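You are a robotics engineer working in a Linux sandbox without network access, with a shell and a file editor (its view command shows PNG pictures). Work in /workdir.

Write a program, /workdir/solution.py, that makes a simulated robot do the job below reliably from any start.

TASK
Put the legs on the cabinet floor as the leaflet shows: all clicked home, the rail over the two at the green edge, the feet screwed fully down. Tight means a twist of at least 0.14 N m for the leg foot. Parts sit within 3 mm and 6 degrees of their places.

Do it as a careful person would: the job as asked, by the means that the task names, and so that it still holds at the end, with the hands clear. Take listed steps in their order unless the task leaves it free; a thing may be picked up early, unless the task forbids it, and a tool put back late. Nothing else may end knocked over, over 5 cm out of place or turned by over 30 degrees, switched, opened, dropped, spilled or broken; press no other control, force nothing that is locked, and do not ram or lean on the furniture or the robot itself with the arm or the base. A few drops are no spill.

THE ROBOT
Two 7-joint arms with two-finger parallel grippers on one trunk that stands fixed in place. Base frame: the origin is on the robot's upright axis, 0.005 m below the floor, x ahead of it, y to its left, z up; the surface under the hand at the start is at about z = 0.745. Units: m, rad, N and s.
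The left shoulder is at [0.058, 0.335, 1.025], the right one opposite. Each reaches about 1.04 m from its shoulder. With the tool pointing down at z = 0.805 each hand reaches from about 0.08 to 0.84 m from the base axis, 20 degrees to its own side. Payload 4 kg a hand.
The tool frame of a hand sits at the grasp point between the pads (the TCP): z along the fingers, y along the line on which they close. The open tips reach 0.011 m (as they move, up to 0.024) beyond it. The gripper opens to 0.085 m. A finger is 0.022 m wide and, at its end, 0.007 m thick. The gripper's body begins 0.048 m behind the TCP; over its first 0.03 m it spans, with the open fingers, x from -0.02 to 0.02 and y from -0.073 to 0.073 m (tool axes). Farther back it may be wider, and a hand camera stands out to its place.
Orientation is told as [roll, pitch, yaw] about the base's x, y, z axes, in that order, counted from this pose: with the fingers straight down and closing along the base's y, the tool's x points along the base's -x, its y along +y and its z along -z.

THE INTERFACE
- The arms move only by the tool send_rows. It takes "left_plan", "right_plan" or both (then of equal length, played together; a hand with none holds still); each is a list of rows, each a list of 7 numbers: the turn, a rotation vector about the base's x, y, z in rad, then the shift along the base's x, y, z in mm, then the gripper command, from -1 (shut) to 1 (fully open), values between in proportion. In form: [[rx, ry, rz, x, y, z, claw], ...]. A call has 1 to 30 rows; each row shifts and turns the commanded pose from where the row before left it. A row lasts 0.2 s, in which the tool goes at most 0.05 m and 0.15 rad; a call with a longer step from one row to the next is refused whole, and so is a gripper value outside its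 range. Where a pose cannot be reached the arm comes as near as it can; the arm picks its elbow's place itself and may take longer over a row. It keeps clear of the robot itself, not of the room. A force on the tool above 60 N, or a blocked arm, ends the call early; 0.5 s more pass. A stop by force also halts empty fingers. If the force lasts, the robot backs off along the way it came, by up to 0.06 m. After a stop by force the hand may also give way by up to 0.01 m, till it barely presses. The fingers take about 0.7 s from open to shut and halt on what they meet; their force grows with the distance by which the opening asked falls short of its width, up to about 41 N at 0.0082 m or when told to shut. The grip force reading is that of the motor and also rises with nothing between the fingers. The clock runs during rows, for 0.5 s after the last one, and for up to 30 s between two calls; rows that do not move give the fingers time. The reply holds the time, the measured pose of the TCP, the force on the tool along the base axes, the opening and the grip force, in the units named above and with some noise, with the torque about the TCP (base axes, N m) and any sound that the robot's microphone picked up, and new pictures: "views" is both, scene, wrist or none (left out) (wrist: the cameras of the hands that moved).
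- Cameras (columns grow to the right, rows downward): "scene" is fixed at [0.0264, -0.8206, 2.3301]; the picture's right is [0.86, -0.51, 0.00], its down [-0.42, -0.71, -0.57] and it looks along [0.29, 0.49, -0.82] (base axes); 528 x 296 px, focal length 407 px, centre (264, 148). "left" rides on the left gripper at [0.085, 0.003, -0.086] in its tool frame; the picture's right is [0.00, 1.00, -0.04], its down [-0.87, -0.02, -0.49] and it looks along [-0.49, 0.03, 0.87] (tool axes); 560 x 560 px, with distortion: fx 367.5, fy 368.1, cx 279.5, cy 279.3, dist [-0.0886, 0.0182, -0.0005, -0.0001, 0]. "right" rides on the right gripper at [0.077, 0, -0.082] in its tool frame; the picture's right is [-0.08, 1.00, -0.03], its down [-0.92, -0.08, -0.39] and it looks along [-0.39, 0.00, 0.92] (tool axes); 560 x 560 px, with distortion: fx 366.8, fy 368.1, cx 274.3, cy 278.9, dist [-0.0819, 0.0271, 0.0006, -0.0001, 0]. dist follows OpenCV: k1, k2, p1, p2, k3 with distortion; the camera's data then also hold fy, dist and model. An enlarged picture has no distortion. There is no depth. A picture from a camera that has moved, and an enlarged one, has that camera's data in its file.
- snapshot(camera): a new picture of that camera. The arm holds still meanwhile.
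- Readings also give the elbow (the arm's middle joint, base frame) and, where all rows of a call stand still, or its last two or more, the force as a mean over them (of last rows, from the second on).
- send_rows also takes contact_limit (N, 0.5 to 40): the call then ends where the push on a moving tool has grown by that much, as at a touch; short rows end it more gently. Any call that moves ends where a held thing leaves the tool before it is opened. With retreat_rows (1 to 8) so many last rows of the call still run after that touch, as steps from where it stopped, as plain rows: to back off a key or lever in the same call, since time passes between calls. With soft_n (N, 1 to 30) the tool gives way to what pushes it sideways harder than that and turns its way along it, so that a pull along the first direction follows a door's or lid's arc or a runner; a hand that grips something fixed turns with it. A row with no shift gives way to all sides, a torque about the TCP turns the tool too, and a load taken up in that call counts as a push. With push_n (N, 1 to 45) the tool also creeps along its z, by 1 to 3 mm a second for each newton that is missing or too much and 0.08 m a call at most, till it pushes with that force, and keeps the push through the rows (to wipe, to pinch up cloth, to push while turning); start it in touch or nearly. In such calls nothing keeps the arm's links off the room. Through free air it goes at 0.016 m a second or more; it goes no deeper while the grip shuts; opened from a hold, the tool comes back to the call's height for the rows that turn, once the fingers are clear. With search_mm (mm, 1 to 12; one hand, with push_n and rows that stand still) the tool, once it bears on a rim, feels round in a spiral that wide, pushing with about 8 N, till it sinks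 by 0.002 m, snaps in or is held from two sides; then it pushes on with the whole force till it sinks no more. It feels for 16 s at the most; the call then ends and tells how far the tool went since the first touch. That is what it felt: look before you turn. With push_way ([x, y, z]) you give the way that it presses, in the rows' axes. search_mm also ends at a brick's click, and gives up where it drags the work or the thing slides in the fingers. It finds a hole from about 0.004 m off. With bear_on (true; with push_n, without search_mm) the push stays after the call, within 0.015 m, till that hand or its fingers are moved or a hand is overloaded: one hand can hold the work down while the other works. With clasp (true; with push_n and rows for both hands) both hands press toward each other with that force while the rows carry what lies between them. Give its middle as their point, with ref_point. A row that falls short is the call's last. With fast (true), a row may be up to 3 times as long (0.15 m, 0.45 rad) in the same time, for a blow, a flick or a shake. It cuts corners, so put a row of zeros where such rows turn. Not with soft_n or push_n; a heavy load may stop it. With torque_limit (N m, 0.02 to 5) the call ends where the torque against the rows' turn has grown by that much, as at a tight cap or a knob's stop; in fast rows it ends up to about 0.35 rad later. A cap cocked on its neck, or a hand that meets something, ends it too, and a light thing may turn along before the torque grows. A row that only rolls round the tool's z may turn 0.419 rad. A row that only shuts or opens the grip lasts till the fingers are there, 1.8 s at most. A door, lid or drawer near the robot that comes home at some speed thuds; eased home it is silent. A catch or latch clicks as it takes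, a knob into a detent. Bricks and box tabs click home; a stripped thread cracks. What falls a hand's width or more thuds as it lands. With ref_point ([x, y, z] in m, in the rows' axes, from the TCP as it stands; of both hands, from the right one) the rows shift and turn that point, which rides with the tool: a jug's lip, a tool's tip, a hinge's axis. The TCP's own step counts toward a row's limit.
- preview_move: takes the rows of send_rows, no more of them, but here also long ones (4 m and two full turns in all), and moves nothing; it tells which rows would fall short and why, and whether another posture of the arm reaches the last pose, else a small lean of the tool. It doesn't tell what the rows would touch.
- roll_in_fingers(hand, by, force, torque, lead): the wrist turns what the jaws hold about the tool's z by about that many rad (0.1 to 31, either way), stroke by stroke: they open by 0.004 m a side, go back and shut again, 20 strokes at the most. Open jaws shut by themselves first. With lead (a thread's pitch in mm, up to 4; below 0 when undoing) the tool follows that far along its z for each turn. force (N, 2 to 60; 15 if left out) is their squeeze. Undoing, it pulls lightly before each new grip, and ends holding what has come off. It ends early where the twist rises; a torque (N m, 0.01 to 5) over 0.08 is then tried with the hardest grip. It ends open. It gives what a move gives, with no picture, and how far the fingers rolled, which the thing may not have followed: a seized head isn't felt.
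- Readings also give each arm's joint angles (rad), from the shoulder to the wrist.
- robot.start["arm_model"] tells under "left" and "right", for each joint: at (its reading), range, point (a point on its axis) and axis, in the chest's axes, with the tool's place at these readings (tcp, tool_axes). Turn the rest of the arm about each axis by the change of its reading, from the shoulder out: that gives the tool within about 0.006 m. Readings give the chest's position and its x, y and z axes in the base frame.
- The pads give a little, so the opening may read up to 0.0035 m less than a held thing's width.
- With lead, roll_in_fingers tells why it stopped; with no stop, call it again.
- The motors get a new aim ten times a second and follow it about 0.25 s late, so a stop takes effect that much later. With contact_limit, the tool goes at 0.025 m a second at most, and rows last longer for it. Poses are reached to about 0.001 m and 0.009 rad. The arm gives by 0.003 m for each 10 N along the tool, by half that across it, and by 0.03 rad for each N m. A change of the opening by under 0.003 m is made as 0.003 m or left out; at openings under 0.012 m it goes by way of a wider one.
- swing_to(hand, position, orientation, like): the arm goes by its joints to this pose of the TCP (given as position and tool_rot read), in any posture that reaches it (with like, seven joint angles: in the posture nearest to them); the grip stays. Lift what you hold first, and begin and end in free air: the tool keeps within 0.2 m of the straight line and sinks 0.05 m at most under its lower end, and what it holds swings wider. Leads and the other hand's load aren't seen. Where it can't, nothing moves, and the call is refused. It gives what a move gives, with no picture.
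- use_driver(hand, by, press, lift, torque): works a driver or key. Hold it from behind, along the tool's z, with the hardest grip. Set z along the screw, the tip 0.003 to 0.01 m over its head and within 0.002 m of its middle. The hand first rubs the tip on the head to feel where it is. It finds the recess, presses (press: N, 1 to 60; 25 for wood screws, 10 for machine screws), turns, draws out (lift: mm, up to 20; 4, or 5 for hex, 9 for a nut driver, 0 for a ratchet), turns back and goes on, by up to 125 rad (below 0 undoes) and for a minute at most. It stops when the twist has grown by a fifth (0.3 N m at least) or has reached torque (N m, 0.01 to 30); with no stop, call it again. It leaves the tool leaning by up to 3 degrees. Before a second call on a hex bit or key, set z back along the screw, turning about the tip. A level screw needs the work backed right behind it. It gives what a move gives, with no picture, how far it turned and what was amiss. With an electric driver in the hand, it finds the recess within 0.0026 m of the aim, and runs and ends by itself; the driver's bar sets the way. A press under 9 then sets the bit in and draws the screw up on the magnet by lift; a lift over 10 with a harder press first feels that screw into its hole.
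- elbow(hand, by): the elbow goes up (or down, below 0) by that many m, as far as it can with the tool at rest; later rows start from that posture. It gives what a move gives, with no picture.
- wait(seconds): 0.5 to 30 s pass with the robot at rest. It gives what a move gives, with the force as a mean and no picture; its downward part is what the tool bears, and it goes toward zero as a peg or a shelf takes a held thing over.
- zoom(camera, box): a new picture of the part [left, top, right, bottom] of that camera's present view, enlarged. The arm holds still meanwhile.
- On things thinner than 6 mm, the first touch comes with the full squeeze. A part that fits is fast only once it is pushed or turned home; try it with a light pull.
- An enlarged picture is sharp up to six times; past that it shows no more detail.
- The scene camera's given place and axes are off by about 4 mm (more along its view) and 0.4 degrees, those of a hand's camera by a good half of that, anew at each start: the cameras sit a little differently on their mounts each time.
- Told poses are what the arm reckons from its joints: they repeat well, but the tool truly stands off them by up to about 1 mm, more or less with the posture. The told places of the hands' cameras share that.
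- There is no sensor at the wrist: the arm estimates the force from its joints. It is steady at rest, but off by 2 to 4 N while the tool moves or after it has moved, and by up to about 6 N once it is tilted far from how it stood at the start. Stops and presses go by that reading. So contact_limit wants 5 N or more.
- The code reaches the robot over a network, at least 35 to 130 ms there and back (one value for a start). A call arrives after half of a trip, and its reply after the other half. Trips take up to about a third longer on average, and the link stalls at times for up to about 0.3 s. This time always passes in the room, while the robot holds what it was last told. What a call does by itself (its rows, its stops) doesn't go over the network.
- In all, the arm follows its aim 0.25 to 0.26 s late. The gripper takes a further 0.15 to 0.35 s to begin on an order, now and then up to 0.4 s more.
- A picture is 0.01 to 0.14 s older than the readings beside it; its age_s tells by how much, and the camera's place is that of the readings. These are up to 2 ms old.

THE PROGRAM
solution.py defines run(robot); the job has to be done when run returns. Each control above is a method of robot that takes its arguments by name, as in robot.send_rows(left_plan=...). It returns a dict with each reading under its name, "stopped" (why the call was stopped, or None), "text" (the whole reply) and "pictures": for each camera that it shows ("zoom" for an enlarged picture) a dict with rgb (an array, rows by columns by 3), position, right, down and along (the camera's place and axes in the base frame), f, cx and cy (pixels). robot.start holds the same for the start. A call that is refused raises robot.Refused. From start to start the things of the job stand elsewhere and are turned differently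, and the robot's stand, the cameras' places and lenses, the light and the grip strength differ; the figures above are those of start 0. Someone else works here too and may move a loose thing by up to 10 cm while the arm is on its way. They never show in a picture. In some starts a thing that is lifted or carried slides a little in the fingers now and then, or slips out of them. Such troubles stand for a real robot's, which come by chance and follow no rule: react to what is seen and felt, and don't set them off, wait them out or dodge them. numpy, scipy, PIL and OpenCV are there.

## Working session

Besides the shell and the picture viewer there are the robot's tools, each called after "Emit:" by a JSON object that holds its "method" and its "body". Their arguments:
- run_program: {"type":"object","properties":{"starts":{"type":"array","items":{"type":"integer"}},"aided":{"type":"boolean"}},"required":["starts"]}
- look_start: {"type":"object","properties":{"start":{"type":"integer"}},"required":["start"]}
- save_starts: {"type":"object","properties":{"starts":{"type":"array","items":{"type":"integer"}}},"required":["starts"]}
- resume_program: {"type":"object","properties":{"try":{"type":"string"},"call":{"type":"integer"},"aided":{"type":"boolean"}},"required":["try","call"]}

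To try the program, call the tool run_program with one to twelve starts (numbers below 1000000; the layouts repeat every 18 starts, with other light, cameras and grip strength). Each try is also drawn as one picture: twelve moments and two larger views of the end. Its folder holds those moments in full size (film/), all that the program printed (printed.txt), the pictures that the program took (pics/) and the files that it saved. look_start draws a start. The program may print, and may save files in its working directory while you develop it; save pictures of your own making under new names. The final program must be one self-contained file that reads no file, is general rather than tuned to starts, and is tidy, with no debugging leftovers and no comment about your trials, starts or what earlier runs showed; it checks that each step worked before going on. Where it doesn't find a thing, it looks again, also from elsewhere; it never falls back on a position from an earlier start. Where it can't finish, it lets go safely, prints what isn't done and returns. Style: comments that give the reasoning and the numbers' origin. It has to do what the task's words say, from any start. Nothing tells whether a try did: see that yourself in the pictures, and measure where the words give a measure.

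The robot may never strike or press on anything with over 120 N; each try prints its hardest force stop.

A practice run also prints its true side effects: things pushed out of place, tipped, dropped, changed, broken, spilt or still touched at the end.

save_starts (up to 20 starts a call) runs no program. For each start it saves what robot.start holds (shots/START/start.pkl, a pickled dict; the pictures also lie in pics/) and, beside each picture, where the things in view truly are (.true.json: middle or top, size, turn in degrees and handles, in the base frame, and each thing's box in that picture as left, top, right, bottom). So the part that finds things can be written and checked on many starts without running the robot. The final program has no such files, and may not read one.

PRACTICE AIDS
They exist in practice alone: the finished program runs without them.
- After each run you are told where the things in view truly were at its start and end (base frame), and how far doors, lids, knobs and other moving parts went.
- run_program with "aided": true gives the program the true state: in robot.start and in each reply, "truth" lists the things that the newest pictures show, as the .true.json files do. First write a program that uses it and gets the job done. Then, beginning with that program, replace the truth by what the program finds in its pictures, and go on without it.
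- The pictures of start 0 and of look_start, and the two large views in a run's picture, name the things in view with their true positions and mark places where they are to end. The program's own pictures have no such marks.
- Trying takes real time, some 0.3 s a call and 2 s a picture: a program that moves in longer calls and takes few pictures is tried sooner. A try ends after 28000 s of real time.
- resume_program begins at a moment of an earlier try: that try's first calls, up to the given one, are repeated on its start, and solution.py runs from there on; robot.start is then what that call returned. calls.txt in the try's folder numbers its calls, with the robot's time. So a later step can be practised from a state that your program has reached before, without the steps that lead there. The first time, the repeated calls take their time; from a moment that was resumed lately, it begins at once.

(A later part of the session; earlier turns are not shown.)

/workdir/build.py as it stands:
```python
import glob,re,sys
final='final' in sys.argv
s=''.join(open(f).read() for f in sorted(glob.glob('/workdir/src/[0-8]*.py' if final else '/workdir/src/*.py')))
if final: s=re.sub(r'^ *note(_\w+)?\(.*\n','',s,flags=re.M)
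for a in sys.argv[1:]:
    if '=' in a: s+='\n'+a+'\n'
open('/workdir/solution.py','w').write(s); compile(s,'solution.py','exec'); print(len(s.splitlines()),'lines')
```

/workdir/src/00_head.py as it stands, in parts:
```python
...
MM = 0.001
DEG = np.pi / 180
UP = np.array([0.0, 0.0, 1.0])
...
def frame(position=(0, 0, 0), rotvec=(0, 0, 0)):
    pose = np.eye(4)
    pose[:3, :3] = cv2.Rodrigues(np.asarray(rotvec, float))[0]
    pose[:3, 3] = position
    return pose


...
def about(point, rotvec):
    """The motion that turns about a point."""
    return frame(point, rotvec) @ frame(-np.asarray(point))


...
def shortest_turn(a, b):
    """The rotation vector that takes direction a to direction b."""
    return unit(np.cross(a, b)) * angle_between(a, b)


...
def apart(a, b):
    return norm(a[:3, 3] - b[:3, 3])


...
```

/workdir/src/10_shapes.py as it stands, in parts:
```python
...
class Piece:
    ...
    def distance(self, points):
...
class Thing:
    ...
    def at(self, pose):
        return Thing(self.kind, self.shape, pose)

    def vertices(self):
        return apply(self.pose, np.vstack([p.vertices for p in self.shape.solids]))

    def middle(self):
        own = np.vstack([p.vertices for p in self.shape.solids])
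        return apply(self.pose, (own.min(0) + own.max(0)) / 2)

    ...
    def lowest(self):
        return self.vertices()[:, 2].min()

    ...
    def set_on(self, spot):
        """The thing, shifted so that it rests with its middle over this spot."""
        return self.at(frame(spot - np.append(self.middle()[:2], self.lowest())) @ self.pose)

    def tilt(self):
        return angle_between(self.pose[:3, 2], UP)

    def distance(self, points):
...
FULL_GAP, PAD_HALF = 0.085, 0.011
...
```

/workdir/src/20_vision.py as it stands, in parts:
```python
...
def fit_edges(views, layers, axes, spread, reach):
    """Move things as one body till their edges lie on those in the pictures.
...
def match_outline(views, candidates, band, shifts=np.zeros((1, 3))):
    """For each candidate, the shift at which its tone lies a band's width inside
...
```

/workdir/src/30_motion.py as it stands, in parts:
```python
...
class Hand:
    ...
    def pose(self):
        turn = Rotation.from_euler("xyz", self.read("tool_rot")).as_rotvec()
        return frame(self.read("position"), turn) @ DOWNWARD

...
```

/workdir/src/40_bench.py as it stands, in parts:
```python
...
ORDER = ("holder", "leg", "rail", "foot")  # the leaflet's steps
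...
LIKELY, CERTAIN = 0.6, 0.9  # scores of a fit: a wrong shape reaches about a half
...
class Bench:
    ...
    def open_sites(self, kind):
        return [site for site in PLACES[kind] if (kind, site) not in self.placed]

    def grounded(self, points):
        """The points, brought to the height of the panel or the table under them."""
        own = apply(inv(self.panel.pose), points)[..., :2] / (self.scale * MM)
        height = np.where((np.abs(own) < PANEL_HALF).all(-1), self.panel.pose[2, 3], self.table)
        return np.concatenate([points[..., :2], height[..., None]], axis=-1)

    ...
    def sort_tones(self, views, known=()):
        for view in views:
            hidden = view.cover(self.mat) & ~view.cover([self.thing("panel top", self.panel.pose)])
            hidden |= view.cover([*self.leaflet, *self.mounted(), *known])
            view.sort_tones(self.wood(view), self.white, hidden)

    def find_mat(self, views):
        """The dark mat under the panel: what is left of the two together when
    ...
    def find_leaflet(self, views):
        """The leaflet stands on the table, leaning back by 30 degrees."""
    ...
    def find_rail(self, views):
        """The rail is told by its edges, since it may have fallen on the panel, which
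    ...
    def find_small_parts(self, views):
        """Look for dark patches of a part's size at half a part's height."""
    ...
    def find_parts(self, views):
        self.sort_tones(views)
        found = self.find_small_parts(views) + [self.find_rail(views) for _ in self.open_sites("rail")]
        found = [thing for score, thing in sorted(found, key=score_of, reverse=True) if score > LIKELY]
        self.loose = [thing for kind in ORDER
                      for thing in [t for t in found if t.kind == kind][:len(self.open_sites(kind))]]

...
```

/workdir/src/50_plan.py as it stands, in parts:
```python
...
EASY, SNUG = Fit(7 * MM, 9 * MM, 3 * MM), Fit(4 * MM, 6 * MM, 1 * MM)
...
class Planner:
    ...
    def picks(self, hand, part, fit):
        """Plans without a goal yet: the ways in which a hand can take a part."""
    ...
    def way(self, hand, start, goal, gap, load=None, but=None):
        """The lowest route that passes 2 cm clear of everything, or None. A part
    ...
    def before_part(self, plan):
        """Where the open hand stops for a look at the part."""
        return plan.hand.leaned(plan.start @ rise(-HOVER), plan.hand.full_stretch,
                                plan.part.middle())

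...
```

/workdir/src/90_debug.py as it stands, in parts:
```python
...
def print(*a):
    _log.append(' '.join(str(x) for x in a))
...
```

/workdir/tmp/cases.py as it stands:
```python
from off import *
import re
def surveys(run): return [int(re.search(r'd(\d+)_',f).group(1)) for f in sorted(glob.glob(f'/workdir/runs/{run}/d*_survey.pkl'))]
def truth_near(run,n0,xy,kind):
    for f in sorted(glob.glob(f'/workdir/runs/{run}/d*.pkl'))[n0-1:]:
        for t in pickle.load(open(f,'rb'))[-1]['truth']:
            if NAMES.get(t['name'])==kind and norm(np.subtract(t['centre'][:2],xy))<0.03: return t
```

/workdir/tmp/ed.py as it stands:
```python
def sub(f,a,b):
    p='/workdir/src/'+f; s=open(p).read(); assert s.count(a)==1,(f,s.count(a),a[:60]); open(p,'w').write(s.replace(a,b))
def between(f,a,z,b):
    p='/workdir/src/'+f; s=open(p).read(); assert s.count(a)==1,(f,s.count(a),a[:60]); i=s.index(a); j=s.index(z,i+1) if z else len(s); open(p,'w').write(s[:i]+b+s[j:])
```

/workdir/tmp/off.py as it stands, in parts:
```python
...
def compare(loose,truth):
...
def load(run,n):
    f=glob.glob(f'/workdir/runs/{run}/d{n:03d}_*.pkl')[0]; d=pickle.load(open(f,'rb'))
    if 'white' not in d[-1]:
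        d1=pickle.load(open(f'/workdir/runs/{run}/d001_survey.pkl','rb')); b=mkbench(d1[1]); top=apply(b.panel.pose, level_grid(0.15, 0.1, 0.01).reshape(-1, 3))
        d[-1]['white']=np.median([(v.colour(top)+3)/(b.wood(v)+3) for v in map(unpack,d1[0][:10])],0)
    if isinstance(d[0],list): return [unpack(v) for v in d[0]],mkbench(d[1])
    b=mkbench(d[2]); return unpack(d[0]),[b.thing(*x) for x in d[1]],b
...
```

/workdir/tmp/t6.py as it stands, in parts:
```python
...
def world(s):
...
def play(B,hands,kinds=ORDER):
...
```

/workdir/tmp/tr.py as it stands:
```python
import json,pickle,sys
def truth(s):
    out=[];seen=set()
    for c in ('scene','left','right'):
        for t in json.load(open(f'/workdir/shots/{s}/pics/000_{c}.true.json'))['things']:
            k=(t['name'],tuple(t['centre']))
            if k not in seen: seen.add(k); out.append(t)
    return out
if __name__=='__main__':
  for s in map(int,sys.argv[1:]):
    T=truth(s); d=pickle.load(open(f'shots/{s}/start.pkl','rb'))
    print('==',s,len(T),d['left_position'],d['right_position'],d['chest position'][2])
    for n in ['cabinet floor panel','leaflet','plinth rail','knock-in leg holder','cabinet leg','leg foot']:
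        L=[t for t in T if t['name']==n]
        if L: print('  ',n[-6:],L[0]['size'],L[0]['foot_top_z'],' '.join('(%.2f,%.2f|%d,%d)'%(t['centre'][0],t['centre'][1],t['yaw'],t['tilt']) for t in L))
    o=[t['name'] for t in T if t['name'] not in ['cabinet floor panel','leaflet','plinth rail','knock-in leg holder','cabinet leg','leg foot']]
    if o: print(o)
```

```bash
cd /workdir/tmp && (python3 t6.py 0 1 2 3 4 5 6 7 8 > o1.txt 2>&1 & python3 t6.py 9 10 11 12 13 14 15 16 17 > o2.txt 2>&1; wait); cat o1.txt o2.txt | cut -c1-260
```

```text
0 Lh0/0 Lh8/8 Lh0/0 Lh0/0 Ll15/15 Ll34/52 Rl42/45 Ll6/4>rest86 Rl27/60 Rr0/0 Lf8/8 Rf8/8 Lf8/8 Lf15/15 t8
1 Lh0/0 Rh8/8 Lh8/8 Lh8/8 Rl0/0 Rl42/45 Ll26/60 Ll16/4>rest86 Rl26/60 Rr0/0 Lf8/8 Rf0/0 Lf15/15 Lf15/15 t7
2 Rh8/8 Rh8/8 Lh0/0 Lh8/8 Rl34/52 Rl19/68 Ll22/68 Rl9/4>rest86 Rl19/68 Rr0/0 Rf0/0 Rf0/0 Rf8/8 Rf8/8 t7
3 Lh0/0 Lh8/8 Rh0/0 Rh15/15 Ll41/45 Rl26/60 Ll34/52 Ll20/68 Rr0/0 Lf0/0 Rf0/0 Lf0/0 Lf8/8 t6
4 Rh0/0 Rh8/8 Lh0/0 Lh8/8 Ll41/45 Rl26/60 Ll22/68 Rl4/4>rest86 Ll41/45 Rr0/0 Rf0/0 Rf0/0 Lf0/0 Rf8/8 t7
5 Lh0/0 Rh8/8 Lh8/8 Lh15/15 Rl0/0 Ll41/45 Rl24/68 Ll1/4>rest86 Rl27/60 Rr0/0 Lf8/8 Rf0/0 Rf0/0 Rf0/0 t7
6 Rh8/8 Lh0/0 Rh8/8 Rh8/8 Rl15/15 Rl19/68 Ll4/4>rest86 Rl41/45 Ll12/12>rest86 Ll34/52 Rr0/0 Rf8/8 Lf0/0 Lf15/15 Rf23/23 t7
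7 Lh0/0 Lh8/8 Lh8/8 Lh8/8 Ll34/52 Rl28/60 Rl27/60 Ll12/12>rest86 Rl26/60 Rr0/0 Lf8/8 Rf0/0 Rf0/0 Rf8/8 t7
8 Lh8/8 Rh15/15 Lh8/8 Rh15/15 Rl34/52 Ll19/68 Ll13/4>rest86 Rl34/52 Rl4/4>rest86 Ll20/68 Rr0/0 Lf8/8 Rf0/0 Lf8/8 Rf8/8 t9
9 Lh0/0 Rh8/8 Rh0/0 Lh0/0 Rl0/0 Ll34/52 Rl4/4>rest86 Ll41/45 Ll12/12>rest86 Ll22/68 Rr8/8 Lf0/0 Rf0/0 Lf8/8 Rf23/23 t7
10 Rh0/0 Lh0/0 Lh0/0 Lh8/8 Ll34/52 Ll34/52 Rl13/4>rest86 Ll41/45 Ll20/4>rest86 Rl34/52 Rr0/0 Rf8/8 Lf8/8 Rf8/8 Rf8/8 t8
11 Lh0/0 Lh8/8 Lh8/8 Lh8/8 Rl34/52 Ll34/52 Ll19/68 Rl19/68 Rr0/0 Lf0/0 Rf8/8 Rf8/8 Rf0/0 t6
12 Lh0/0 Lh8/8 Rh8/8 Rh8/8 Ll26/60 Rl27/60 Ll12/75>rest0 Ll0/0 Rl19/19>rest86 Ll28/60 Rr0/0 Lf8/8 Rf0/0 Lf8/8 Lf15/15 t8
13 Rh0/0 Lh8/8 Lh0/0 Lh8/8 Ll41/45 Ll41/45 Rl34/52 Rl20/68 Rr0/0 Rf0/0 Rf8/8 Rf8/8 FAIL no foot can be taken[array([ 0.861, -0.414,  0.766])] t6
14 Rh8/8 Lh0/0 Lh0/0 Rh8/8 Rl41/45 Ll27/60 Ll26/60 Rl22/68 Rr0/0 Rf0/0 Lf8/8 Rf0/0 Rf0/0 t7
15 Rh8/8 Lh0/0 Lh8/8 Rh0/0 Ll41/45 Rl26/60 Ll34/52 Rl24/4>rest86! Ll26/60 Rr0/0 Rf0/0 Lf0/0 Lf8/8 Rf15/15 t7
16 Rh8/8 Lh0/0 Lh8/8 Rh8/8 Ll41/45 Ll41/45 Rl35/52 Rl12/12>rest86 Ll35/52 Rr0/0 Rf0/0 Lf15/15 Rf0/0 Rf0/0 t7
17 Rh0/0 Lh8/8 Lh8/8 Lh8/8 Rl23/23 Rl26/60 Ll22/68 Rl27/12>rest86! Ll26/60 Rr0/0 Rf0/0 Lf8/8 Rf0/0 Lf0/0 t8
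```

```bash
cd /workdir/tmp && ls -d ../runs/*_start13 ../runs/*_start31 2>/dev/null; cat > t35.py <<'E'
from t6 import *
B,H=world(13); P=Planner(B,H)
print('leaflet',B.leaflet[0].pose[:3,3],B.leaflet[0].vertices()[:,:].round(3))
def rep(B,P):
  for t in B.loose:
    if t.kind=='foot':
        print(t.middle(),'to leaflet',B.leaflet[0].distance(t.middle()[None]),[(len(pk:=P.picks(h,t,f)),sum(bool(P.way(h,h.rest,P.before_part(p),FULL_GAP)) for p in pk)) for h in H for f in (EASY,SNUG)])
rep(B,P)
import glob,os
r=os.path.basename(sorted(glob.glob('../runs/*_start13'))[-1]); views,b=load(r,1); b.find_leaflet(views); b.find_parts(views)
print(r,b.leaflet[0].pose[:3,3]); rep(b,Planner(b,H))
print(' '.join(play(b,H)))
E
python3 t35.py
```

```text
../runs/016_start13
../runs/017_start13
leaflet [ 0.79  -0.174  0.749] [[ 0.816  0.034  0.749]
 [ 0.962  0.016  0.664]
 [ 0.967  0.015  1.013]
 [ 1.113 -0.003  0.928]
 [ 0.765 -0.383  0.749]
 [ 0.911 -0.401  0.664]
 [ 0.916 -0.401  1.013]
 [ 1.062 -0.419  0.928]]
[ 0.378 -0.506  0.766] to leaflet [0.406] [(2, 2), (3, 3), (11, 11), (11, 11)]
[ 0.562 -0.482  0.766] to leaflet [0.226] [(3, 3), (3, 3), (14, 13), (15, 14)]
[ 0.861 -0.414  0.766] to leaflet [0.019] [(0, 0), (0, 0), (0, 0), (0, 0)]
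[ 0.437 -0.435  0.766] to leaflet [0.332] [(7, 7), (7, 7), (12, 12), (12, 12)]
017_start13 [ 0.785 -0.065  0.749]
[ 0.563 -0.483  0.766] to leaflet [0.288] [(3, 3), (3, 3), (15, 14), (15, 13)]
[ 0.438 -0.436  0.766] to leaflet [0.359] [(6, 6), (7, 7), (12, 12), (12, 12)]
[ 0.38  -0.506  0.766] to leaflet [0.445] [(2, 2), (3, 3), (11, 11), (11, 11)]
[ 0.862 -0.414  0.766] to leaflet [0.129] [(0, 0), (0, 0), (11, 11), (12, 12)]
Rh0/0 Lh8/8 Lh0/0 Lh7/8 Ll40/45 Ll41/45 Rl34/52 Rl19/68 Rr0/0 Rf0/0 Rf7/8 Rf7/8 Rf22/23
```

```bash
cd /workdir/tmp && cat > t23.py <<'E'
from off import *
import os,off
from tr import truth
runs=sorted(glob.glob('/workdir/runs/01[78]_start*')+glob.glob('/workdir/runs/012_start*')+glob.glob('/workdir/runs/020_start*'))[int(sys.argv[1])::2]
for r in runs:
    run=os.path.basename(r); s=int(run[9:]); views,b=load(run,1); t0=time.time()
    b.mat=[]; b.find_mat(views[:10]); b.find_leaflet(views); b.sort_tones(views)
    f=b.find_small_parts(views); r=b.find_rail(views); t1=time.time()-t0
    found=[t for x,t in sorted(f+[r],key=score_of,reverse=True) if x>LIKELY]
    b.loose=[t for k in ORDER for t in [t for t in found if t.kind==k][:len(b.open_sites(k))]]
    c=compare(b.loose,truth(s))
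    print(s,len(b.leaflet),len(f),' '.join('%s%.2f'%(t.kind[0],x) for x,t in sorted(f,key=lambda e:e[0])[:3]),'r%.2f'%r[0],len(b.loose),[x for x in c.split() if 'MISS' in x or 'T' in x and 'EXTRA' not in x],'t%.0f'%t1,flush=True)
E
(python3 t23.py 0 > o1.txt 2>&1 & python3 t23.py 1 > o2.txt 2>&1; wait); cat o1.txt o2.txt | cut -c1-160
```

```text
0 1 12 l0.83 h0.84 l0.86 r0.99 13 [] t26
2 1 12 l0.81 h0.86 h0.88 r0.94 13 [] t17
13 1 12 l0.91 h0.91 h0.92 r1.00 13 [] t28
5 1 12 h0.89 l0.89 h0.90 r0.93 13 [] t36
7 1 12 h0.80 h0.83 l0.90 r0.98 13 [] t32
10 1 12 h0.83 l0.84 h0.86 r0.98 13 [] t25
12 1 12 h0.87 h0.88 h0.90 r1.00 13 [] t27
15 1 12 l0.85 h0.86 h0.88 r1.00 13 [] t38
17 1 12 l0.84 l0.85 h0.88 r1.00 13 [] t26
19 1 12 l0.81 l0.85 l0.87 r0.96 13 [] t33
21 1 12 l0.85 h0.85 l0.86 r0.95 13 [] t32
22 1 12 l0.89 h0.91 h0.92 r0.99 13 [] t11
24 1 12 l0.83 l0.84 l0.85 r0.96 13 [] t35
26 1 12 h0.86 l0.90 h0.90 r0.95 13 [] t42
28 1 12 l0.80 h0.89 h0.90 r0.92 13 [] t22
1 1 12 h0.83 l0.84 l0.89 r0.98 13 [] t28
3 1 12 h0.88 l0.88 h0.89 r0.96 13 [] t35
4 1 12 h0.87 h0.88 h0.89 r0.99 13 [] t19
6 1 12 l0.87 h0.89 l0.90 r0.99 13 [] t31
8 1 11 l0.83 h0.87 h0.89 r0.94 12 ['MISSING'] t40
11 1 12 h0.85 l0.88 h0.89 r1.00 13 [] t46
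14 1 12 h0.89 h0.91 h0.92 r0.98 13 [] t26
16 1 12 h0.88 l0.88 l0.91 r0.99 13 [] t21
18 1 12 l0.84 h0.86 l0.86 r1.00 13 [] t41
20 1 12 h0.91 l0.92 h0.93 r1.00 13 [] t19
9 1 12 l0.80 l0.84 l0.85 r1.00 13 ['l(0,1,0|T2)'] t36
23 1 12 l0.86 h0.87 l0.88 r0.99 13 [] t23
25 1 12 h0.89 l0.92 h0.93 r0.99 13 [] t27
27 1 12 l0.85 h0.85 h0.87 r0.92 13 [] t41
29 1 12 l0.87 h0.88 h0.88 r1.00 13 [] t39
```

```bash
cd /workdir/tmp && cat > t36.py <<'E'
from off import *
import off
from tr import truth
views,b=load('017_start8',1); b.mat=[]; b.find_mat(views[:10]); b.find_leaflet(views)
off.VERB=True
b.find_parts(views)
print(compare(b.loose,truth(8)))
E
python3 t36.py | cut -c1-330; grep PARTS ../runs/017_start8/log.txt | head -2
```

```text
    [('foot', 0, 0.96)]
patch [ 0.525 -0.379  0.738] 0.78 146 0.961 foot
    [('leg', 86, 0.59), ('leg', 86, 0.53), ('leg', 87, 0.53), ('leg', 94, 0.5)]
patch [0.831 0.327 0.738] 0.723 172 0.594 leg
    [('leg', 86, 0.83), ('leg', 86, 0.83), ('leg', 86, 0.77), ('leg', 86, 0.77)]
patch [0.728 0.29  0.738] 0.718 177 0.834 leg
    [('leg', 6, 0.27), ('leg', 85, 0.07), ('leg', 93, 0.4), ('holder', 104, -0.06), ('holder', 113, -0.04), ('foot', 62, 0.35), ('foot', 59, 0.31), ('foot', 90, 0.21), ('foot', 89, 0.25), ('leg', 88, 0.22), ('leg', 88, 0.51), ('foot', 74, 0.06), ('foot', 75, 0.06), ('foot', 74, 0.06), ('foot', 73, 0.07), ('leg', 41, 0.09), ('hol
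patch [0.807 0.269 0.738] 0.717 43 0.514 leg
    [('holder', 0, 0.91), ('holder', 0, 0.91)]
patch [0.616 0.425 0.738] 0.707 241 0.91 holder
    [('foot', 0, 0.99)]
patch [0.542 0.322 0.738] 0.699 139 0.988 foot
    [('holder', 0, 0.92), ('holder', 0, 0.92)]
patch [ 0.824 -0.338  0.738] 0.699 228 0.922 holder
    [('holder', 0, 0.89), ('holder', 0, 0.89), ('holder', 177, 0.54)]
patch [ 0.518 -0.246  0.738] 0.694 231 0.893 holder
    [('foot', 0, 0.97)]
patch [0.464 0.419 0.738] 0.687 146 0.965 foot
    [('foot', 0, 0.95)]
patch [ 0.62  -0.216  0.738] 0.685 159 0.953 foot
    [('leg', 86, 0.94), ('leg', 86, 0.94)]
patch [ 0.714 -0.371  0.738] 0.669 178 0.941 leg
    [('holder', 0, 0.87), ('holder', 0, 0.87), ('holder', 171, 0.46), ('holder', 170, 0.45)]
patch [0.448 0.304 0.738] 0.641 225 0.866 holder
    [('leg', 87, 0.94), ('leg', 85, 0.56)]
patch [ 0.746 -0.24   0.738] 0.632 220 0.942 leg
    [('leg', 82, 0.04), ('leg', 81, 0.31), ('holder', 63, 0.36), ('holder', 131, 0.1), ('foot', 64, -0.02), ('foot', 66, 0.25), ('foot', 108, -0.11), ('foot', 83, -0.05), ('leg', 105, 0.06), ('leg', 66, 0.04), ('foot', 65, -0.02), ('foot', 65, -0.03), ('holder', 50, -0.02), ('foot', 83, -0.08), ('foot', 65, -0.02), ('holder', 13
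patch [1.113 0.362 0.738] 0.501 53 0.362 holder
    [('leg', 90, 0.1), ('leg', 87, 0.13), ('holder', 51, 0.22), ('holder', 106, 0.02), ('holder', 106, 0.02), ('holder', 120, 0.01), ('foot', 93, 0.05), ('foot', 92, 0.04), ('foot', 177, 0.34), ('holder', 118, -0.01), ('foot', 87, 0.0), ('holder', 125, 0.02), ('foot', 167, 0.06), ('holder', 120, -0.01), ('holder', 43, -0.06), ('
patch [ 0.994 -0.633  0.738] 0.46 207 0.34 foot
    [('foot', 62, 0.22), ('foot', 61, 0.14), ('foot', 93, 0.12), ('foot', 90, 0.21), ('foot', 55, 0.01), ('foot', 54, -0.0), ('foot', 89, -0.02), ('foot', 111, -0.04)]
patch [ 0.364 -0.641  0.738] 0.44 43 0.219 foot
    []
patch [ 0.428 -0.645  0.738] 0.438 45 0 None
    [('leg', 91, 0.35), ('leg', 91, 0.34), ('holder', 57, -0.13), ('foot', 53, 0.18), ('foot', 63, -0.16), ('foot', 60, 0.05), ('leg', 57, 0.06), ('holder', 57, -0.14), ('foot', 75, 0.02), ('leg', 59, 0.05)]
patch [1.11  0.242 0.738] 0.415 10 0.347 leg
rail 0.944 16.7 2.292
r(-1,0,0|0) h(0,0,1|1) h(0,-1,1|0) h(-1,-1,1|0) h(-1,-1,1|0) MISSING leg [0.82, 0.306, 0.759] l(0,-1,0) l(0,0,0) l(0,-1,0) f(-1,-1,1) f(0,-1,1) f(0,-1,1) f(0,0,1)
PARTS h[ 0.814 -0.32   0.756]T0 h[0.601 0.414 0.756]T0 h[0.447 0.322 0.756]T0 h[ 0.531 -0.238  0.756]T0 l[0.819 0.304 0.754]T86 l[ 0.714 -0.354  0.759]T86 l[ 0.73  -0.247  0.759]T87 l[0.73  0.307 0.759]T86 r[ 0.669 -0.478  0.749]T0 f[0.541 0.329 0.756]T0 f[0.466 0.412 0.756]T0 f[ 0.619 -0.223  0.756]T0 f[ 0.525 -0.375  0.756]T0 placed set()
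PARTS h[ 0.814 -0.32   0.756]T0 h[0.554 0.431 0.756]T0 l[0.73  0.307 0.759]T86 l[0.819 0.305 0.759]T85 l[ 0.73  -0.246  0.759]T86 l[ 0.714 -0.354  0.759]T86 r[ 0.67  -0.479  0.749]T0 f[0.541 0.329 0.756]T0 f[ 0.525 -0.375  0.756]T0 f[0.466 0.411 0.757]T6 f[ 0.619 -0.223  0.756]T0 placed set()
```

```bash
cd /workdir/tmp && cat > e.py <<'E'
from ed import *
between('40_bench.py','    def refine(self','    def find_rail','''    def aloft(self, thing):
        """How far a thing is from resting on the table or the panel; below 0 if sunk in."""
        return min(self.panel.distance(thing.vertices()).min(), thing.lowest() - self.table)

    def refine(self, views, thing):
        """Fit a roughly placed part to the views. Returns (score, part); its edges
        and its tone count alike, as either may be poor in some light."""
        def fit(part, *spread):
            motion, found = fit_edges(views, [[part]], frame(part.middle()), spread, spread[0])
            return found, part.at(motion @ part.pose)

        share, thing = fit(thing, 5 * MM, 5 * MM, 3 * MM, 4 * DEG, 4 * DEG, 10 * DEG)
        if thing.tilt() < (3 if thing.kind == "rail" else 5) * DEG:  # within the fit's scatter
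            thing.pose = about(thing.middle(), shortest_turn(thing.pose[:3, 2], UP)) @ thing.pose
        resting = thing.set_on(self.grounded(thing.middle()))
        if apart(resting.pose, thing.pose) < 4 * MM:
            thing = resting
        elif self.aloft(thing) < -4 * MM:
            share, thing = fit(resting, 5 * MM, 5 * MM, 0, 0, 0, 5 * DEG)
        doubt = 0.1 * (self.aloft(thing) > 4 * MM)  # seldom does a part lie on another one
        tone = match_outline(views, [thing], 3 * MM)[0][0] if thing.shape.dark else share
        return (tone + share) / 2 - doubt, thing

''')
E
python3 e.py; python3 t36.py | cut -c1-200 | sed -n '3,4p;$p'; cat t28.py | head -30
```

```text
    [('leg', 86, 0.83), ('leg', 86, 0.53), ('leg', 87, 0.76), ('leg', 94, 0.5)]
patch [0.831 0.327 0.738] 0.723 172 0.825 leg
r(-1,0,0|0) h(0,0,1|1) h(0,-1,1|0) h(-1,-1,1|0) h(-1,-1,1|0) l(-1,0,0) l(0,-1,0) l(0,0,0) l(0,-1,0) f(-1,-1,1) f(0,-1,1) f(0,-1,1) f(0,0,1)
from cases import *
import off
for run,n,p,k in (('020_start25',72,(0.568,-0.184,0.767),'foot'),('020_start28',7,(0.676,-0.216,0.773),'holder'),('020_start28',32,(0.676,-0.216,0.773),'holder'),('020_start24',7,(0.532,0.124,0.775),'holder'),('020_start24',24,(0.532,0.124,0.775),'holder'),('020_start23',67,(0.477,0.499,0.763),'foot'))[int(sys.argv[1])::2]:
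    views,b=load(run,n); p=np.array(p); t=truth_near(run,n,p[:2],k); t0=time.time()
    b.find_panel(views); t0=time.time(); f=b.find_small_parts(views)
    print(run,n,t and (t['centre'],t['tilt'],t['yaw']),[(round(s,2),x.kind,x.middle(),round(x.tilt()/DEG)) for s,x in f if norm(x.middle()-p)<0.04],' '.join('%s%.0f:%.2f'%(x.kind[0],x.tilt()/DEG,s) for s,x in f),'t%.0f'%(time.time()-t0))
```

```bash
cd /workdir && python3 build.py "DROP=dict(holder=.3,leg=.25,rail=.7,foot=.35)" MOST_IN_A_ROW=5
```

```text
1923 lines
```

Emit:
{"method": "run_program", "body": {"starts": [30,31,32,33,34,35,36,37], "aided": true}}

```text
start 30: the program ran to its end; ended at 1846 s after 760 calls; force stops 0; side effects: none; picture: runs/021_start30/film.png
truly, at the start (base frame, m): plinth rail middle [0.698, -0.424, 0.741], turned -5.0 degrees; knock-in leg holder middle [0.55, -0.262, 0.747], turned -2.0 degrees; knock-in leg holder middle [0.413, -0.244, 0.747], turned -170.0 degrees; knock-in leg holder middle [0.645, 0.46, 0.747], turned 158.0 degrees; knock-in leg holder middle [0.458, -0.339, 0.747], turned 111.0 degrees; cabinet leg middle [0.678, 0.319, 0.751], turned 175.0 degrees; cabinet leg middle [0.755, -0.264, 0.751], turned -25.0 degrees; cabinet leg middle [0.727, 0.438, 0.751], turned 81.0 degrees; cabinet leg middle [0.894, -0.304, 0.751], turned -173.0 degrees; leg foot middle [0.471, 0.479, 0.747], turned -30.0 degrees; leg foot middle [0.403, 0.391, 0.747], turned -118.0 degrees; leg foot middle [0.543, 0.29, 0.747], turned 34.0 degrees; leg foot middle [0.662, -0.234, 0.747], turned 114.0 degrees; cabinet floor panel middle [0.569, 0.038, 0.741], turned -92.0 degrees
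truly, at the end (base frame, m): plinth rail middle [0.482, 0.041, 0.824], turned 87.0 degrees; knock-in leg holder middle [0.487, 0.162, 0.757], turned 88.0 degrees; knock-in leg holder middle [0.662, 0.155, 0.757], turned -92.0 degrees; knock-in leg holder middle [0.651, -0.087, 0.757], turned 88.0 degrees; knock-in leg holder middle [0.477, -0.08, 0.757], turned 88.0 degrees; cabinet leg middle [0.487, 0.162, 0.805], turned 68.0 degrees; cabinet leg middle [0.651, -0.087, 0.805], turned 63.0 degrees; cabinet leg middle [0.662, 0.155, 0.805], turned -124.0 degrees; cabinet leg middle [0.477, -0.08, 0.805], turned -113.0 degrees; leg foot middle [0.662, 0.155, 0.853], turned -157.0 degrees; leg foot middle [0.477, -0.08, 0.853], turned 83.0 degrees; leg foot middle [0.487, 0.162, 0.853], turned -69.0 degrees; leg foot middle [0.651, -0.087, 0.853], turned 54.0 degrees
DROPPED holder [0.66 0.16 0.83]; the holder slipped out of the fingers.; DROPPED leg [ 0.7  -0.2   0.85]; the leg slipped out of the fingers.; DROPPED rail [ 0.55 -0.1   0.92]; the rail slipped out of the fingers.; DROPPED foot [0.59 0.23 0.89]; the foot slipped out of the fingers.; All parts are home and the feet are tight. cpu 283

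start 31: the program ran to its end; ended at 1333 s after 717 calls; force stops 0; side effects: none; picture: runs/021_start31/film.png
truly, at the start (base frame, m): plinth rail middle [0.467, -0.62, 0.759], turned -5.0 degrees; knock-in leg holder middle [0.424, 0.161, 0.766], turned 171.0 degrees; knock-in leg holder middle [0.757, 0.219, 0.766], turned 127.0 degrees; knock-in leg holder middle [0.545, 0.314, 0.766], turned 68.0 degrees; knock-in leg holder middle [0.681, 0.289, 0.766], turned 56.0 degrees; cabinet leg middle [0.552, 0.182, 0.77], turned -128.0 degrees; cabinet leg middle [0.744, -0.394, 0.77], turned -20.0 degrees; cabinet leg middle [0.652, 0.141, 0.77], turned -96.0 degrees; cabinet leg middle [0.634, -0.506, 0.77], turned -97.0 degrees; leg foot middle [0.379, -0.506, 0.766], turned 135.0 degrees; leg foot middle [0.562, -0.482, 0.766], turned -159.0 degrees; leg foot middle [0.861, -0.414, 0.766], turned -129.0 degrees; leg foot middle [0.437, -0.435, 0.766], turned -176.0 degrees; cabinet floor panel middle [0.542, -0.144, 0.76], turned -97.0 degrees
truly, at the end (base frame, m): plinth rail middle [0.401, -0.351, 0.762], turned -7.0 degrees; knock-in leg holder middle [0.616, -0.28, 0.776], turned 83.0 degrees; knock-in leg holder middle [0.436, -0.258, 0.776], turned 83.0 degrees; knock-in leg holder middle [0.647, -0.03, 0.776], turned 83.0 degrees; knock-in leg holder middle [0.467, -0.008, 0.776], turned 83.0 degrees; cabinet leg middle [0.616, -0.28, 0.826], turned 70.0 degrees; cabinet leg middle [0.467, -0.008, 0.826], turned 117.0 degrees; cabinet leg middle [0.436, -0.258, 0.826], turned 33.0 degrees; leg foot middle [0.377, -0.504, 0.766], turned 134.0 degrees; leg foot middle [0.562, -0.482, 0.766], turned -159.0 degrees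; leg foot middle [0.861, -0.414, 0.766], turned -129.0 degrees; leg foot middle [0.433, -0.431, 0.766], turned 179.0 degrees
DROPPED holder [ 0.65 -0.03  0.87]; the holder slipped out of the fingers.; the leg slipped out of the fingers.; DROPPED leg [ 0.65 -0.14  0.98]; the leg slipped out of the fingers.; DROPPED rail [ 0.46 -0.28  0.94]; the rail slipped out of the fingers.; no rail is to be seen.; no rail is to be seen.; no rail is to be seen.; no rail is to be seen.; Not done: the rail at (0, -90) mm from the panel's middle. cpu 318

start 32: the program ran to its end; ended at 1407 s after 593 calls; force stops 0; side effects: none; picture: runs/021_start32/film.png
truly, at the start (base frame, m): plinth rail middle [0.644, -0.518, 0.759], turned -169.0 degrees; knock-in leg holder middle [0.62, 0.303, 0.766], turned 84.0 degrees; knock-in leg holder middle [0.433, -0.323, 0.766], turned -80.0 degrees; knock-in leg holder middle [0.731, 0.146, 0.766], turned -92.0 degrees; knock-in leg holder middle [0.518, -0.331, 0.766], turned -94.0 degrees; cabinet leg middle [0.72, 0.306, 0.769], turned 101.0 degrees; cabinet leg middle [0.771, -0.281, 0.769], turned -105.0 degrees; cabinet leg middle [0.673, 0.432, 0.769], turned -30.0 degrees; cabinet leg middle [0.692, -0.406, 0.769], turned 85.0 degrees; leg foot middle [0.434, 0.441, 0.766], turned 62.0 degrees; leg foot middle [0.599, -0.277, 0.766], turned 173.0 degrees; leg foot middle [0.435, 0.257, 0.766], turned 99.0 degrees; leg foot middle [0.549, -0.435, 0.766], turned -101.0 degrees; cabinet floor panel middle [0.532, -0.018, 0.76], turned -87.0 degrees; leaflet middle [0.894, 0.102, 0.878], turned -85.0 degrees
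truly, at the end (base frame, m): plinth rail middle [0.439, -0.022, 0.848], turned -87.0 degrees; knock-in leg holder middle [0.445, -0.15, 0.776], turned 92.0 degrees; knock-in leg holder middle [0.434, 0.106, 0.776], turned -88.0 degrees; knock-in leg holder middle [0.619, 0.114, 0.776], turned -88.0 degrees; knock-in leg holder middle [0.63, -0.142, 0.776], turned -88.0 degrees; cabinet leg middle [0.619, 0.114, 0.827], turned 72.0 degrees; cabinet leg middle [0.434, 0.106, 0.827], turned -27.0 degrees; cabinet leg middle [0.445, -0.15, 0.827], turned -43.0 degrees; cabinet leg middle [0.63, -0.142, 0.827], turned -51.0 degrees; leg foot middle [0.619, 0.114, 0.878], turned 169.0 degrees; leg foot middle [0.63, -0.142, 0.878], turned -36.0 degrees; leg foot middle [0.434, 0.106, 0.878], turned -75.0 degrees
DROPPED leg [0.51 0.04 0.98]; the leg slipped out of the fingers.; DROPPED foot [0.62 0.11 0.96]; the foot slipped out of the fingers.; All parts are home and the feet are tight. cpu 200

start 33: the program ran to its end; ended at 1763 s after 764 calls; force stops 0; side effects: none; picture: runs/021_start33/film.png
truly, at the start (base frame, m): plinth rail middle [0.538, -0.492, 0.746], turned 19.0 degrees; knock-in leg holder middle [0.541, 0.256, 0.752], turned 96.0 degrees; knock-in leg holder middle [0.632, 0.262, 0.752], turned 38.0 degrees; knock-in leg holder middle [0.762, -0.371, 0.752], turned -50.0 degrees; knock-in leg holder middle [0.509, -0.332, 0.752], turned 73.0 degrees; cabinet leg middle [0.824, 0.222, 0.755], turned 62.0 degrees; cabinet leg middle [0.695, -0.311, 0.755], turned -98.0 degrees; cabinet leg middle [0.609, 0.367, 0.755], turned -67.0 degrees; cabinet leg middle [0.88, -0.357, 0.755], turned -81.0 degrees; leg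 foot middle [0.484, 0.352, 0.752], turned 68.0 degrees; leg foot middle [0.699, 0.218, 0.752], turned -137.0 degrees; leg foot middle [0.419, -0.362, 0.752], turned 131.0 degrees; leg foot middle [0.605, -0.301, 0.752], turned 34.0 degrees; cabinet floor panel middle [0.566, -0.051, 0.746], turned -100.0 degrees
truly, at the end (base frame, m): plinth rail middle [0.486, -0.037, 0.826], turned 79.0 degrees; knock-in leg holder middle [0.674, 0.044, 0.761], turned 79.0 degrees; knock-in leg holder middle [0.463, -0.151, 0.761], turned 79.0 degrees; knock-in leg holder middle [0.509, 0.077, 0.761], turned 79.0 degrees; knock-in leg holder middle [0.628, -0.185, 0.761], turned 79.0 degrees; cabinet leg middle [0.674, 0.044, 0.808], turned 75.0 degrees; cabinet leg middle [0.463, -0.151, 0.808], turned 159.0 degrees; cabinet leg middle [0.628, -0.185, 0.808], turned -160.0 degrees; cabinet leg middle [0.509, 0.077, 0.808], turned 55.0 degrees; leg foot middle [0.463, -0.151, 0.854], turned 116.0 degrees; leg foot middle [0.674, 0.044, 0.854], turned -49.0 degrees; leg foot middle [0.628, -0.185, 0.854], turned -108.0 degrees; leg foot middle [0.509, 0.077, 0.854], turned -48.0 degrees
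DROPPED holder [0.67 0.05 0.83]; the holder slipped out of the fingers.; DROPPED leg [ 0.7  -0.28  0.91]; the leg slipped out of the fingers.; DROPPED foot [ 0.62 -0.21  0.92]; the foot slipped out of the fingers.; the right arm fell short.; All parts are home and the feet are tight. cpu 311

start 34: the program ran to its end; ended at 1921 s after 856 calls; force stops 0; side effects: none; picture: runs/021_start34/film.png
truly, at the start (base frame, m): plinth rail middle [0.603, -0.463, 0.757], turned 19.0 degrees; knock-in leg holder middle [0.463, 0.487, 0.764], turned 74.0 degrees; knock-in leg holder middle [0.446, -0.298, 0.764], turned -15.0 degrees; knock-in leg holder middle [0.583, 0.271, 0.764], turned -52.0 degrees; knock-in leg holder middle [0.417, 0.276, 0.764], turned 37.0 degrees; cabinet leg middle [0.716, 0.24, 0.767], turned -52.0 degrees; cabinet leg middle [0.818, -0.213, 0.767], turned -166.0 degrees; cabinet leg middle [0.741, 0.403, 0.767], turned 92.0 degrees; cabinet leg middle [0.834, -0.353, 0.767], turned 75.0 degrees; leg foot middle [0.571, -0.33, 0.764], turned -64.0 degrees; leg foot middle [0.65, -0.267, 0.764], turned -77.0 degrees; leg foot middle [0.376, 0.395, 0.764], turned 4.0 degrees; leg foot middle [0.723, -0.339, 0.764], turned -79.0 degrees; cabinet floor panel middle [0.572, -0.021, 0.757], turned -86.0 degrees; leaflet middle [0.92, 0.054, 0.871], turned -83.0 degrees
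truly, at the end (base frame, m): plinth rail middle [0.474, -0.029, 0.849], turned 94.0 degrees; knock-in leg holder middle [0.486, -0.164, 0.774], turned -86.0 degrees; knock-in leg holder middle [0.68, -0.149, 0.774], turned 94.0 degrees; knock-in leg holder middle [0.659, 0.12, 0.774], turned -86.0 degrees; knock-in leg holder middle [0.465, 0.105, 0.774], turned 94.0 degrees; cabinet leg middle [0.68, -0.149, 0.828], turned -147.0 degrees; cabinet leg middle [0.465, 0.105, 0.828], turned -83.0 degrees; cabinet leg middle [0.659, 0.12, 0.828], turned 91.0 degrees; cabinet leg middle [0.486, -0.164, 0.828], turned -38.0 degrees; leg foot middle [0.486, -0.164, 0.881], turned 119.0 degrees; leg foot middle [0.465, 0.105, 0.881], turned -153.0 degrees; leg foot middle [0.659, 0.12, 0.881], turned 74.0 degrees; leg foot middle [0.68, -0.149, 0.881], turned 112.0 degrees
DROPPED holder [ 0.52 -0.25  0.84]; the holder slipped out of the fingers.; the holder stands 5 mm over its seat.; DROPPED leg [ 0.67 -0.07  0.91]; the leg slipped out of the fingers.; DROPPED rail [ 0.54 -0.25  0.95]; the rail slipped out of the fingers.; no foot is to be seen.; DROPPED foot [ 0.56 -0.29  0.9 ]; the foot slipped out of the fingers.; All parts are home and the feet are tight. cpu 392

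start 35: the program ran to its end; ended at 2269 s after 992 calls; force stops 0; side effects: none; picture: runs/021_start35/film.png
truly, at the start (base frame, m): plinth rail middle [0.61, -0.53, 0.748], turned 25.0 degrees; knock-in leg holder middle [0.523, 0.304, 0.755], turned -11.0 degrees; knock-in leg holder middle [0.438, -0.307, 0.755], turned -109.0 degrees; knock-in leg holder middle [0.707, -0.356, 0.755], turned -160.0 degrees; knock-in leg holder middle [0.487, 0.413, 0.755], turned -88.0 degrees; cabinet leg middle [0.675, 0.229, 0.759], turned 49.0 degrees; cabinet leg middle [0.905, -0.32, 0.759], turned -103.0 degrees; cabinet leg middle [0.744, 0.349, 0.759], turned -11.0 degrees; cabinet leg middle [0.844, -0.301, 0.792], turned -96.0 degrees; leg foot middle [0.567, -0.305, 0.755], turned -2.0 degrees; leg foot middle [0.565, 0.21, 0.755], turned -173.0 degrees; leg foot middle [0.622, 0.368, 0.755], turned 83.0 degrees; leg foot middle [0.573, -0.411, 0.755], turned -88.0 degrees; cabinet floor panel middle [0.597, -0.043, 0.749], turned -95.0 degrees
truly, at the end (base frame, m): plinth rail middle [0.505, -0.035, 0.838], turned 85.0 degrees; knock-in leg holder middle [0.493, -0.165, 0.765], turned -95.0 degrees; knock-in leg holder middle [0.68, -0.182, 0.765], turned -95.0 degrees; knock-in leg holder middle [0.516, 0.095, 0.765], turned -95.0 degrees; cabinet leg middle [0.516, 0.095, 0.817], turned -20.0 degrees; cabinet leg middle [0.493, -0.165, 0.817], turned 43.0 degrees; cabinet leg middle [0.68, -0.182, 0.817], turned 126.0 degrees; leg foot middle [0.493, -0.165, 0.869], turned 103.0 degrees; leg foot middle [0.703, 0.079, 0.869], turned -111.0 degrees; leg foot middle [0.68, -0.182, 0.869], turned 68.0 degrees
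the holder slipped out of the fingers.; DROPPED holder [0.66 0.02 0.84]; the holder slipped out of the fingers.; the holder stands 4 mm over its seat.; DROPPED rail [ 0.55 -0.26  0.94]; the rail slipped out of the fingers.; no rail can be taken.; no rail can be taken.; DROPPED foot [ 0.52 -0.01  0.94]; the foot slipped out of the fingers.; All parts are home and the feet are tight. cpu 667

start 36: the program ran to its end; ended at 1996 s after 864 calls; force stops 0; side effects: none; picture: runs/021_start36/film.png
truly, at the start (base frame, m): plinth rail middle [0.587, -0.36, 0.755], turned 177.0 degrees; knock-in leg holder middle [0.593, -0.097, 0.761], turned -74.0 degrees; knock-in leg holder middle [0.452, -0.17, 0.761], turned -23.0 degrees; knock-in leg holder middle [0.579, 0.592, 0.761], turned -55.0 degrees; knock-in leg holder middle [0.474, 0.431, 0.761], turned -87.0 degrees; cabinet leg middle [0.746, 0.481, 0.765], turned -178.0 degrees; cabinet leg middle [0.712, -0.068, 0.796], turned -75.0 degrees; cabinet leg middle [0.592, 0.467, 0.765], turned 37.0 degrees; cabinet leg middle [0.834, -0.13, 0.765], turned -23.0 degrees; leg foot middle [0.559, -0.203, 0.761], turned 117.0 degrees; leg foot middle [0.365, 0.441, 0.761], turned -82.0 degrees; leg foot middle [0.403, 0.564, 0.761], turned 22.0 degrees; leg foot middle [0.719, -0.197, 0.761], turned -176.0 degrees; cabinet floor panel middle [0.551, 0.15, 0.755], turned -86.0 degrees; leaflet middle [0.864, 0.192, 0.872], turned -81.0 degrees
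truly, at the end (base frame, m): plinth rail middle [0.464, 0.144, 0.839], turned -86.0 degrees; knock-in leg holder middle [0.648, 0.035, 0.771], turned -86.0 degrees; knock-in leg holder middle [0.472, 0.022, 0.771], turned -86.0 degrees; knock-in leg holder middle [0.631, 0.279, 0.771], turned -86.0 degrees; knock-in leg holder middle [0.455, 0.266, 0.771], turned -86.0 degrees; cabinet leg middle [0.648, 0.035, 0.82], turned -68.0 degrees; cabinet leg middle [0.455, 0.266, 0.82], turned -63.0 degrees; cabinet leg middle [0.631, 0.279, 0.82], turned 93.0 degrees; leg foot middle [0.455, 0.266, 0.868], turned 151.0 degrees; leg foot middle [0.648, 0.035, 0.868], turned 92.0 degrees; leg foot middle [0.631, 0.279, 0.868], turned -73.0 degrees; leg foot middle [0.472, 0.022, 0.868], turned 14.0 degrees
DROPPED holder [0.63 0.28 0.84]; the holder slipped out of the fingers.; the holder is no longer where it was.; DROPPED leg [0.67 0.09 0.9 ]; the leg slipped out of the fingers.; DROPPED foot [0.45 0.27 0.94]; the foot slipped out of the fingers.; no foot can be taken.; All parts are home and the feet are tight. cpu 463

start 37: the program ran to its end; ended at 1283 s after 678 calls; force stops 0; side effects: legs leg2 on the floor; picture: runs/021_start37/film.png
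truly, at the start (base frame, m): plinth rail middle [0.564, -0.431, 0.749], turned -6.0 degrees; knock-in leg holder middle [0.784, -0.325, 0.756], turned -66.0 degrees; knock-in leg holder middle [0.418, -0.25, 0.756], turned 173.0 degrees; knock-in leg holder middle [0.684, 0.327, 0.756], turned -62.0 degrees; knock-in leg holder middle [0.804, 0.416, 0.756], turned 126.0 degrees; cabinet leg middle [0.826, 0.274, 0.76], turned -134.0 degrees; cabinet leg middle [0.745, -0.175, 0.759], turned 97.0 degrees; cabinet leg middle [0.565, 0.391, 0.76], turned 174.0 degrees; cabinet leg middle [0.663, -0.298, 0.794], turned -75.0 degrees; leg foot middle [0.405, 0.473, 0.756], turned 168.0 degrees; leg foot middle [0.574, -0.324, 0.756], turned 129.0 degrees; leg foot middle [0.433, 0.377, 0.756], turned 62.0 degrees; leg foot middle [0.527, -0.233, 0.756], turned 18.0 degrees; cabinet floor panel middle [0.557, 0.034, 0.75], turned -92.0 degrees
truly, at the end (base frame, m): plinth rail middle [0.564, -0.431, 0.749], turned -6.0 degrees; knock-in leg holder middle [0.649, -0.102, 0.767], turned -92.0 degrees; knock-in leg holder middle [0.658, 0.163, 0.767], turned -92.0 degrees; knock-in leg holder middle [0.467, 0.169, 0.767], turned -92.0 degrees; knock-in leg holder middle [0.458, -0.095, 0.767], turned 88.0 degrees; cabinet leg middle [0.467, 0.169, 0.819], turned -36.0 degrees; cabinet leg middle [0.649, -0.102, 0.819], turned -45.0 degrees; cabinet leg middle [0.338, 0.593, 0.02], turned -62.0 degrees; cabinet leg middle [0.658, 0.163, 0.819], turned 89.0 degrees; leg foot middle [0.405, 0.473, 0.756], turned 168.0 degrees; leg foot middle [0.574, -0.324, 0.756], turned 129.0 degrees; leg foot middle [0.433, 0.377, 0.756], turned 62.0 degrees; leg foot middle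 [0.527, -0.233, 0.756], turned 18.0 degrees
DROPPED holder [0.66 0.16 0.84]; the holder slipped out of the fingers.; DROPPED leg [ 0.65 -0.1   0.91]; the leg slipped out of the fingers.; the leg slipped out of the fingers.; no leg is to be seen.; no leg is to be seen.; no leg is to be seen.; no leg is to be seen.; no leg is to be seen.; Not done: the leg at (125, -90) mm from the panel's middle.; Not done: the rail at (0, -90) mm from the panel's middle. cpu 514
```

```bash
cd /workdir && ./lg 021 37 190 | grep -n -e PLAN -e DROPPED -e Looking -e HEARD -e STOPPED | sed -n '8,40p'; echo; grep -e PARTS -e '\] rail' -e views runs/021_start31/log.txt | tail -12 | cut -c1-200
```

```text
71:[198] PLAN 381.3 left holder [0.663 0.250 0.765] slant -7.5 to (-125, -90) cost -13.3
84:[214] HEARD snap send_rows
85:[214] STOPPED it sank and bears again, or is held from two sides
93:[222] PLAN 421.6 left holder [0.804 0.415 0.756 ] slant 7.5 to (125, -90) cost -12.1
105:[234] HEARD snap send_rows
110:[240] PLAN 448.2 right leg [0.663 -0.298 0.793] slant 0.0 to (125, 90) cost -15.6
115:DROPPED leg [0.65 -0.1 0.91]
116:Looking again, because the leg slipped out of the fingers.
124:[302] PLAN 545.8 left leg [0.564 0.390 0.76 ] slant 60.0 to (-125, 90) cost -13.2
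129:[311] STOPPED the held thing left the tool
130:Looking again, because the leg slipped out of the fingers.
131:[314] HEARD thud send_rows
132:[315] HEARD thud send_rows
142:[365] PLAN 667.1 right leg [0.694 -0.275 0.759] slant 60.0 to (-125, 90) cost -13.1
160:[388] HEARD snap send_rows
165:[394] PLAN 745.9 right leg [0.744 -0.174 0.759] slant -67.5 to (125, 90) cost -10.8
183:[417] HEARD snap send_rows
188:[423] PLAN 797.2 left leg [0.825 0.273 0.759] slant -90.0 to [0.566 0.303 0.759] cost 6.2
196:[439] PLAN 830.7 right leg [0.566 0.303 0.759] slant -52.5 to (-125, -90) cost -11.2
216:[464] HEARD snap send_rows
221:Looking again, because no leg is to be seen.
229:Looking again, because no leg is to be seen.
235:Looking again, because no leg is to be seen.
241:Looking again, because no leg is to be seen.
248:Looking again, because no leg is to be seen.

[712] rail 0.294 5.5 1.9
[712] rail 0.3362 5.5 1.9
[712] rail 0.1341 4.8 1.8
[712] rail 0.3255 4.8 1.8
[712] rail 0.3034 4.8 1.8
[712] rail 0.3102 4.8 1.8
[712] rail 0.1303 4.8 1.8
[712] rail 0.2692 4.8 1.8
[712] rail 0.3095 4.8 1.8
[712] rail 0.1375 4.8 1.8
[712] rail 0.3164 4.8 1.8
PARTS f[ 0.562 -0.482  0.766]T0 f[ 0.377 -0.503  0.766]T0 f[ 0.433 -0.431  0.766]T0 f[ 0.861 -0.413  0.766]T0 placed set()
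```

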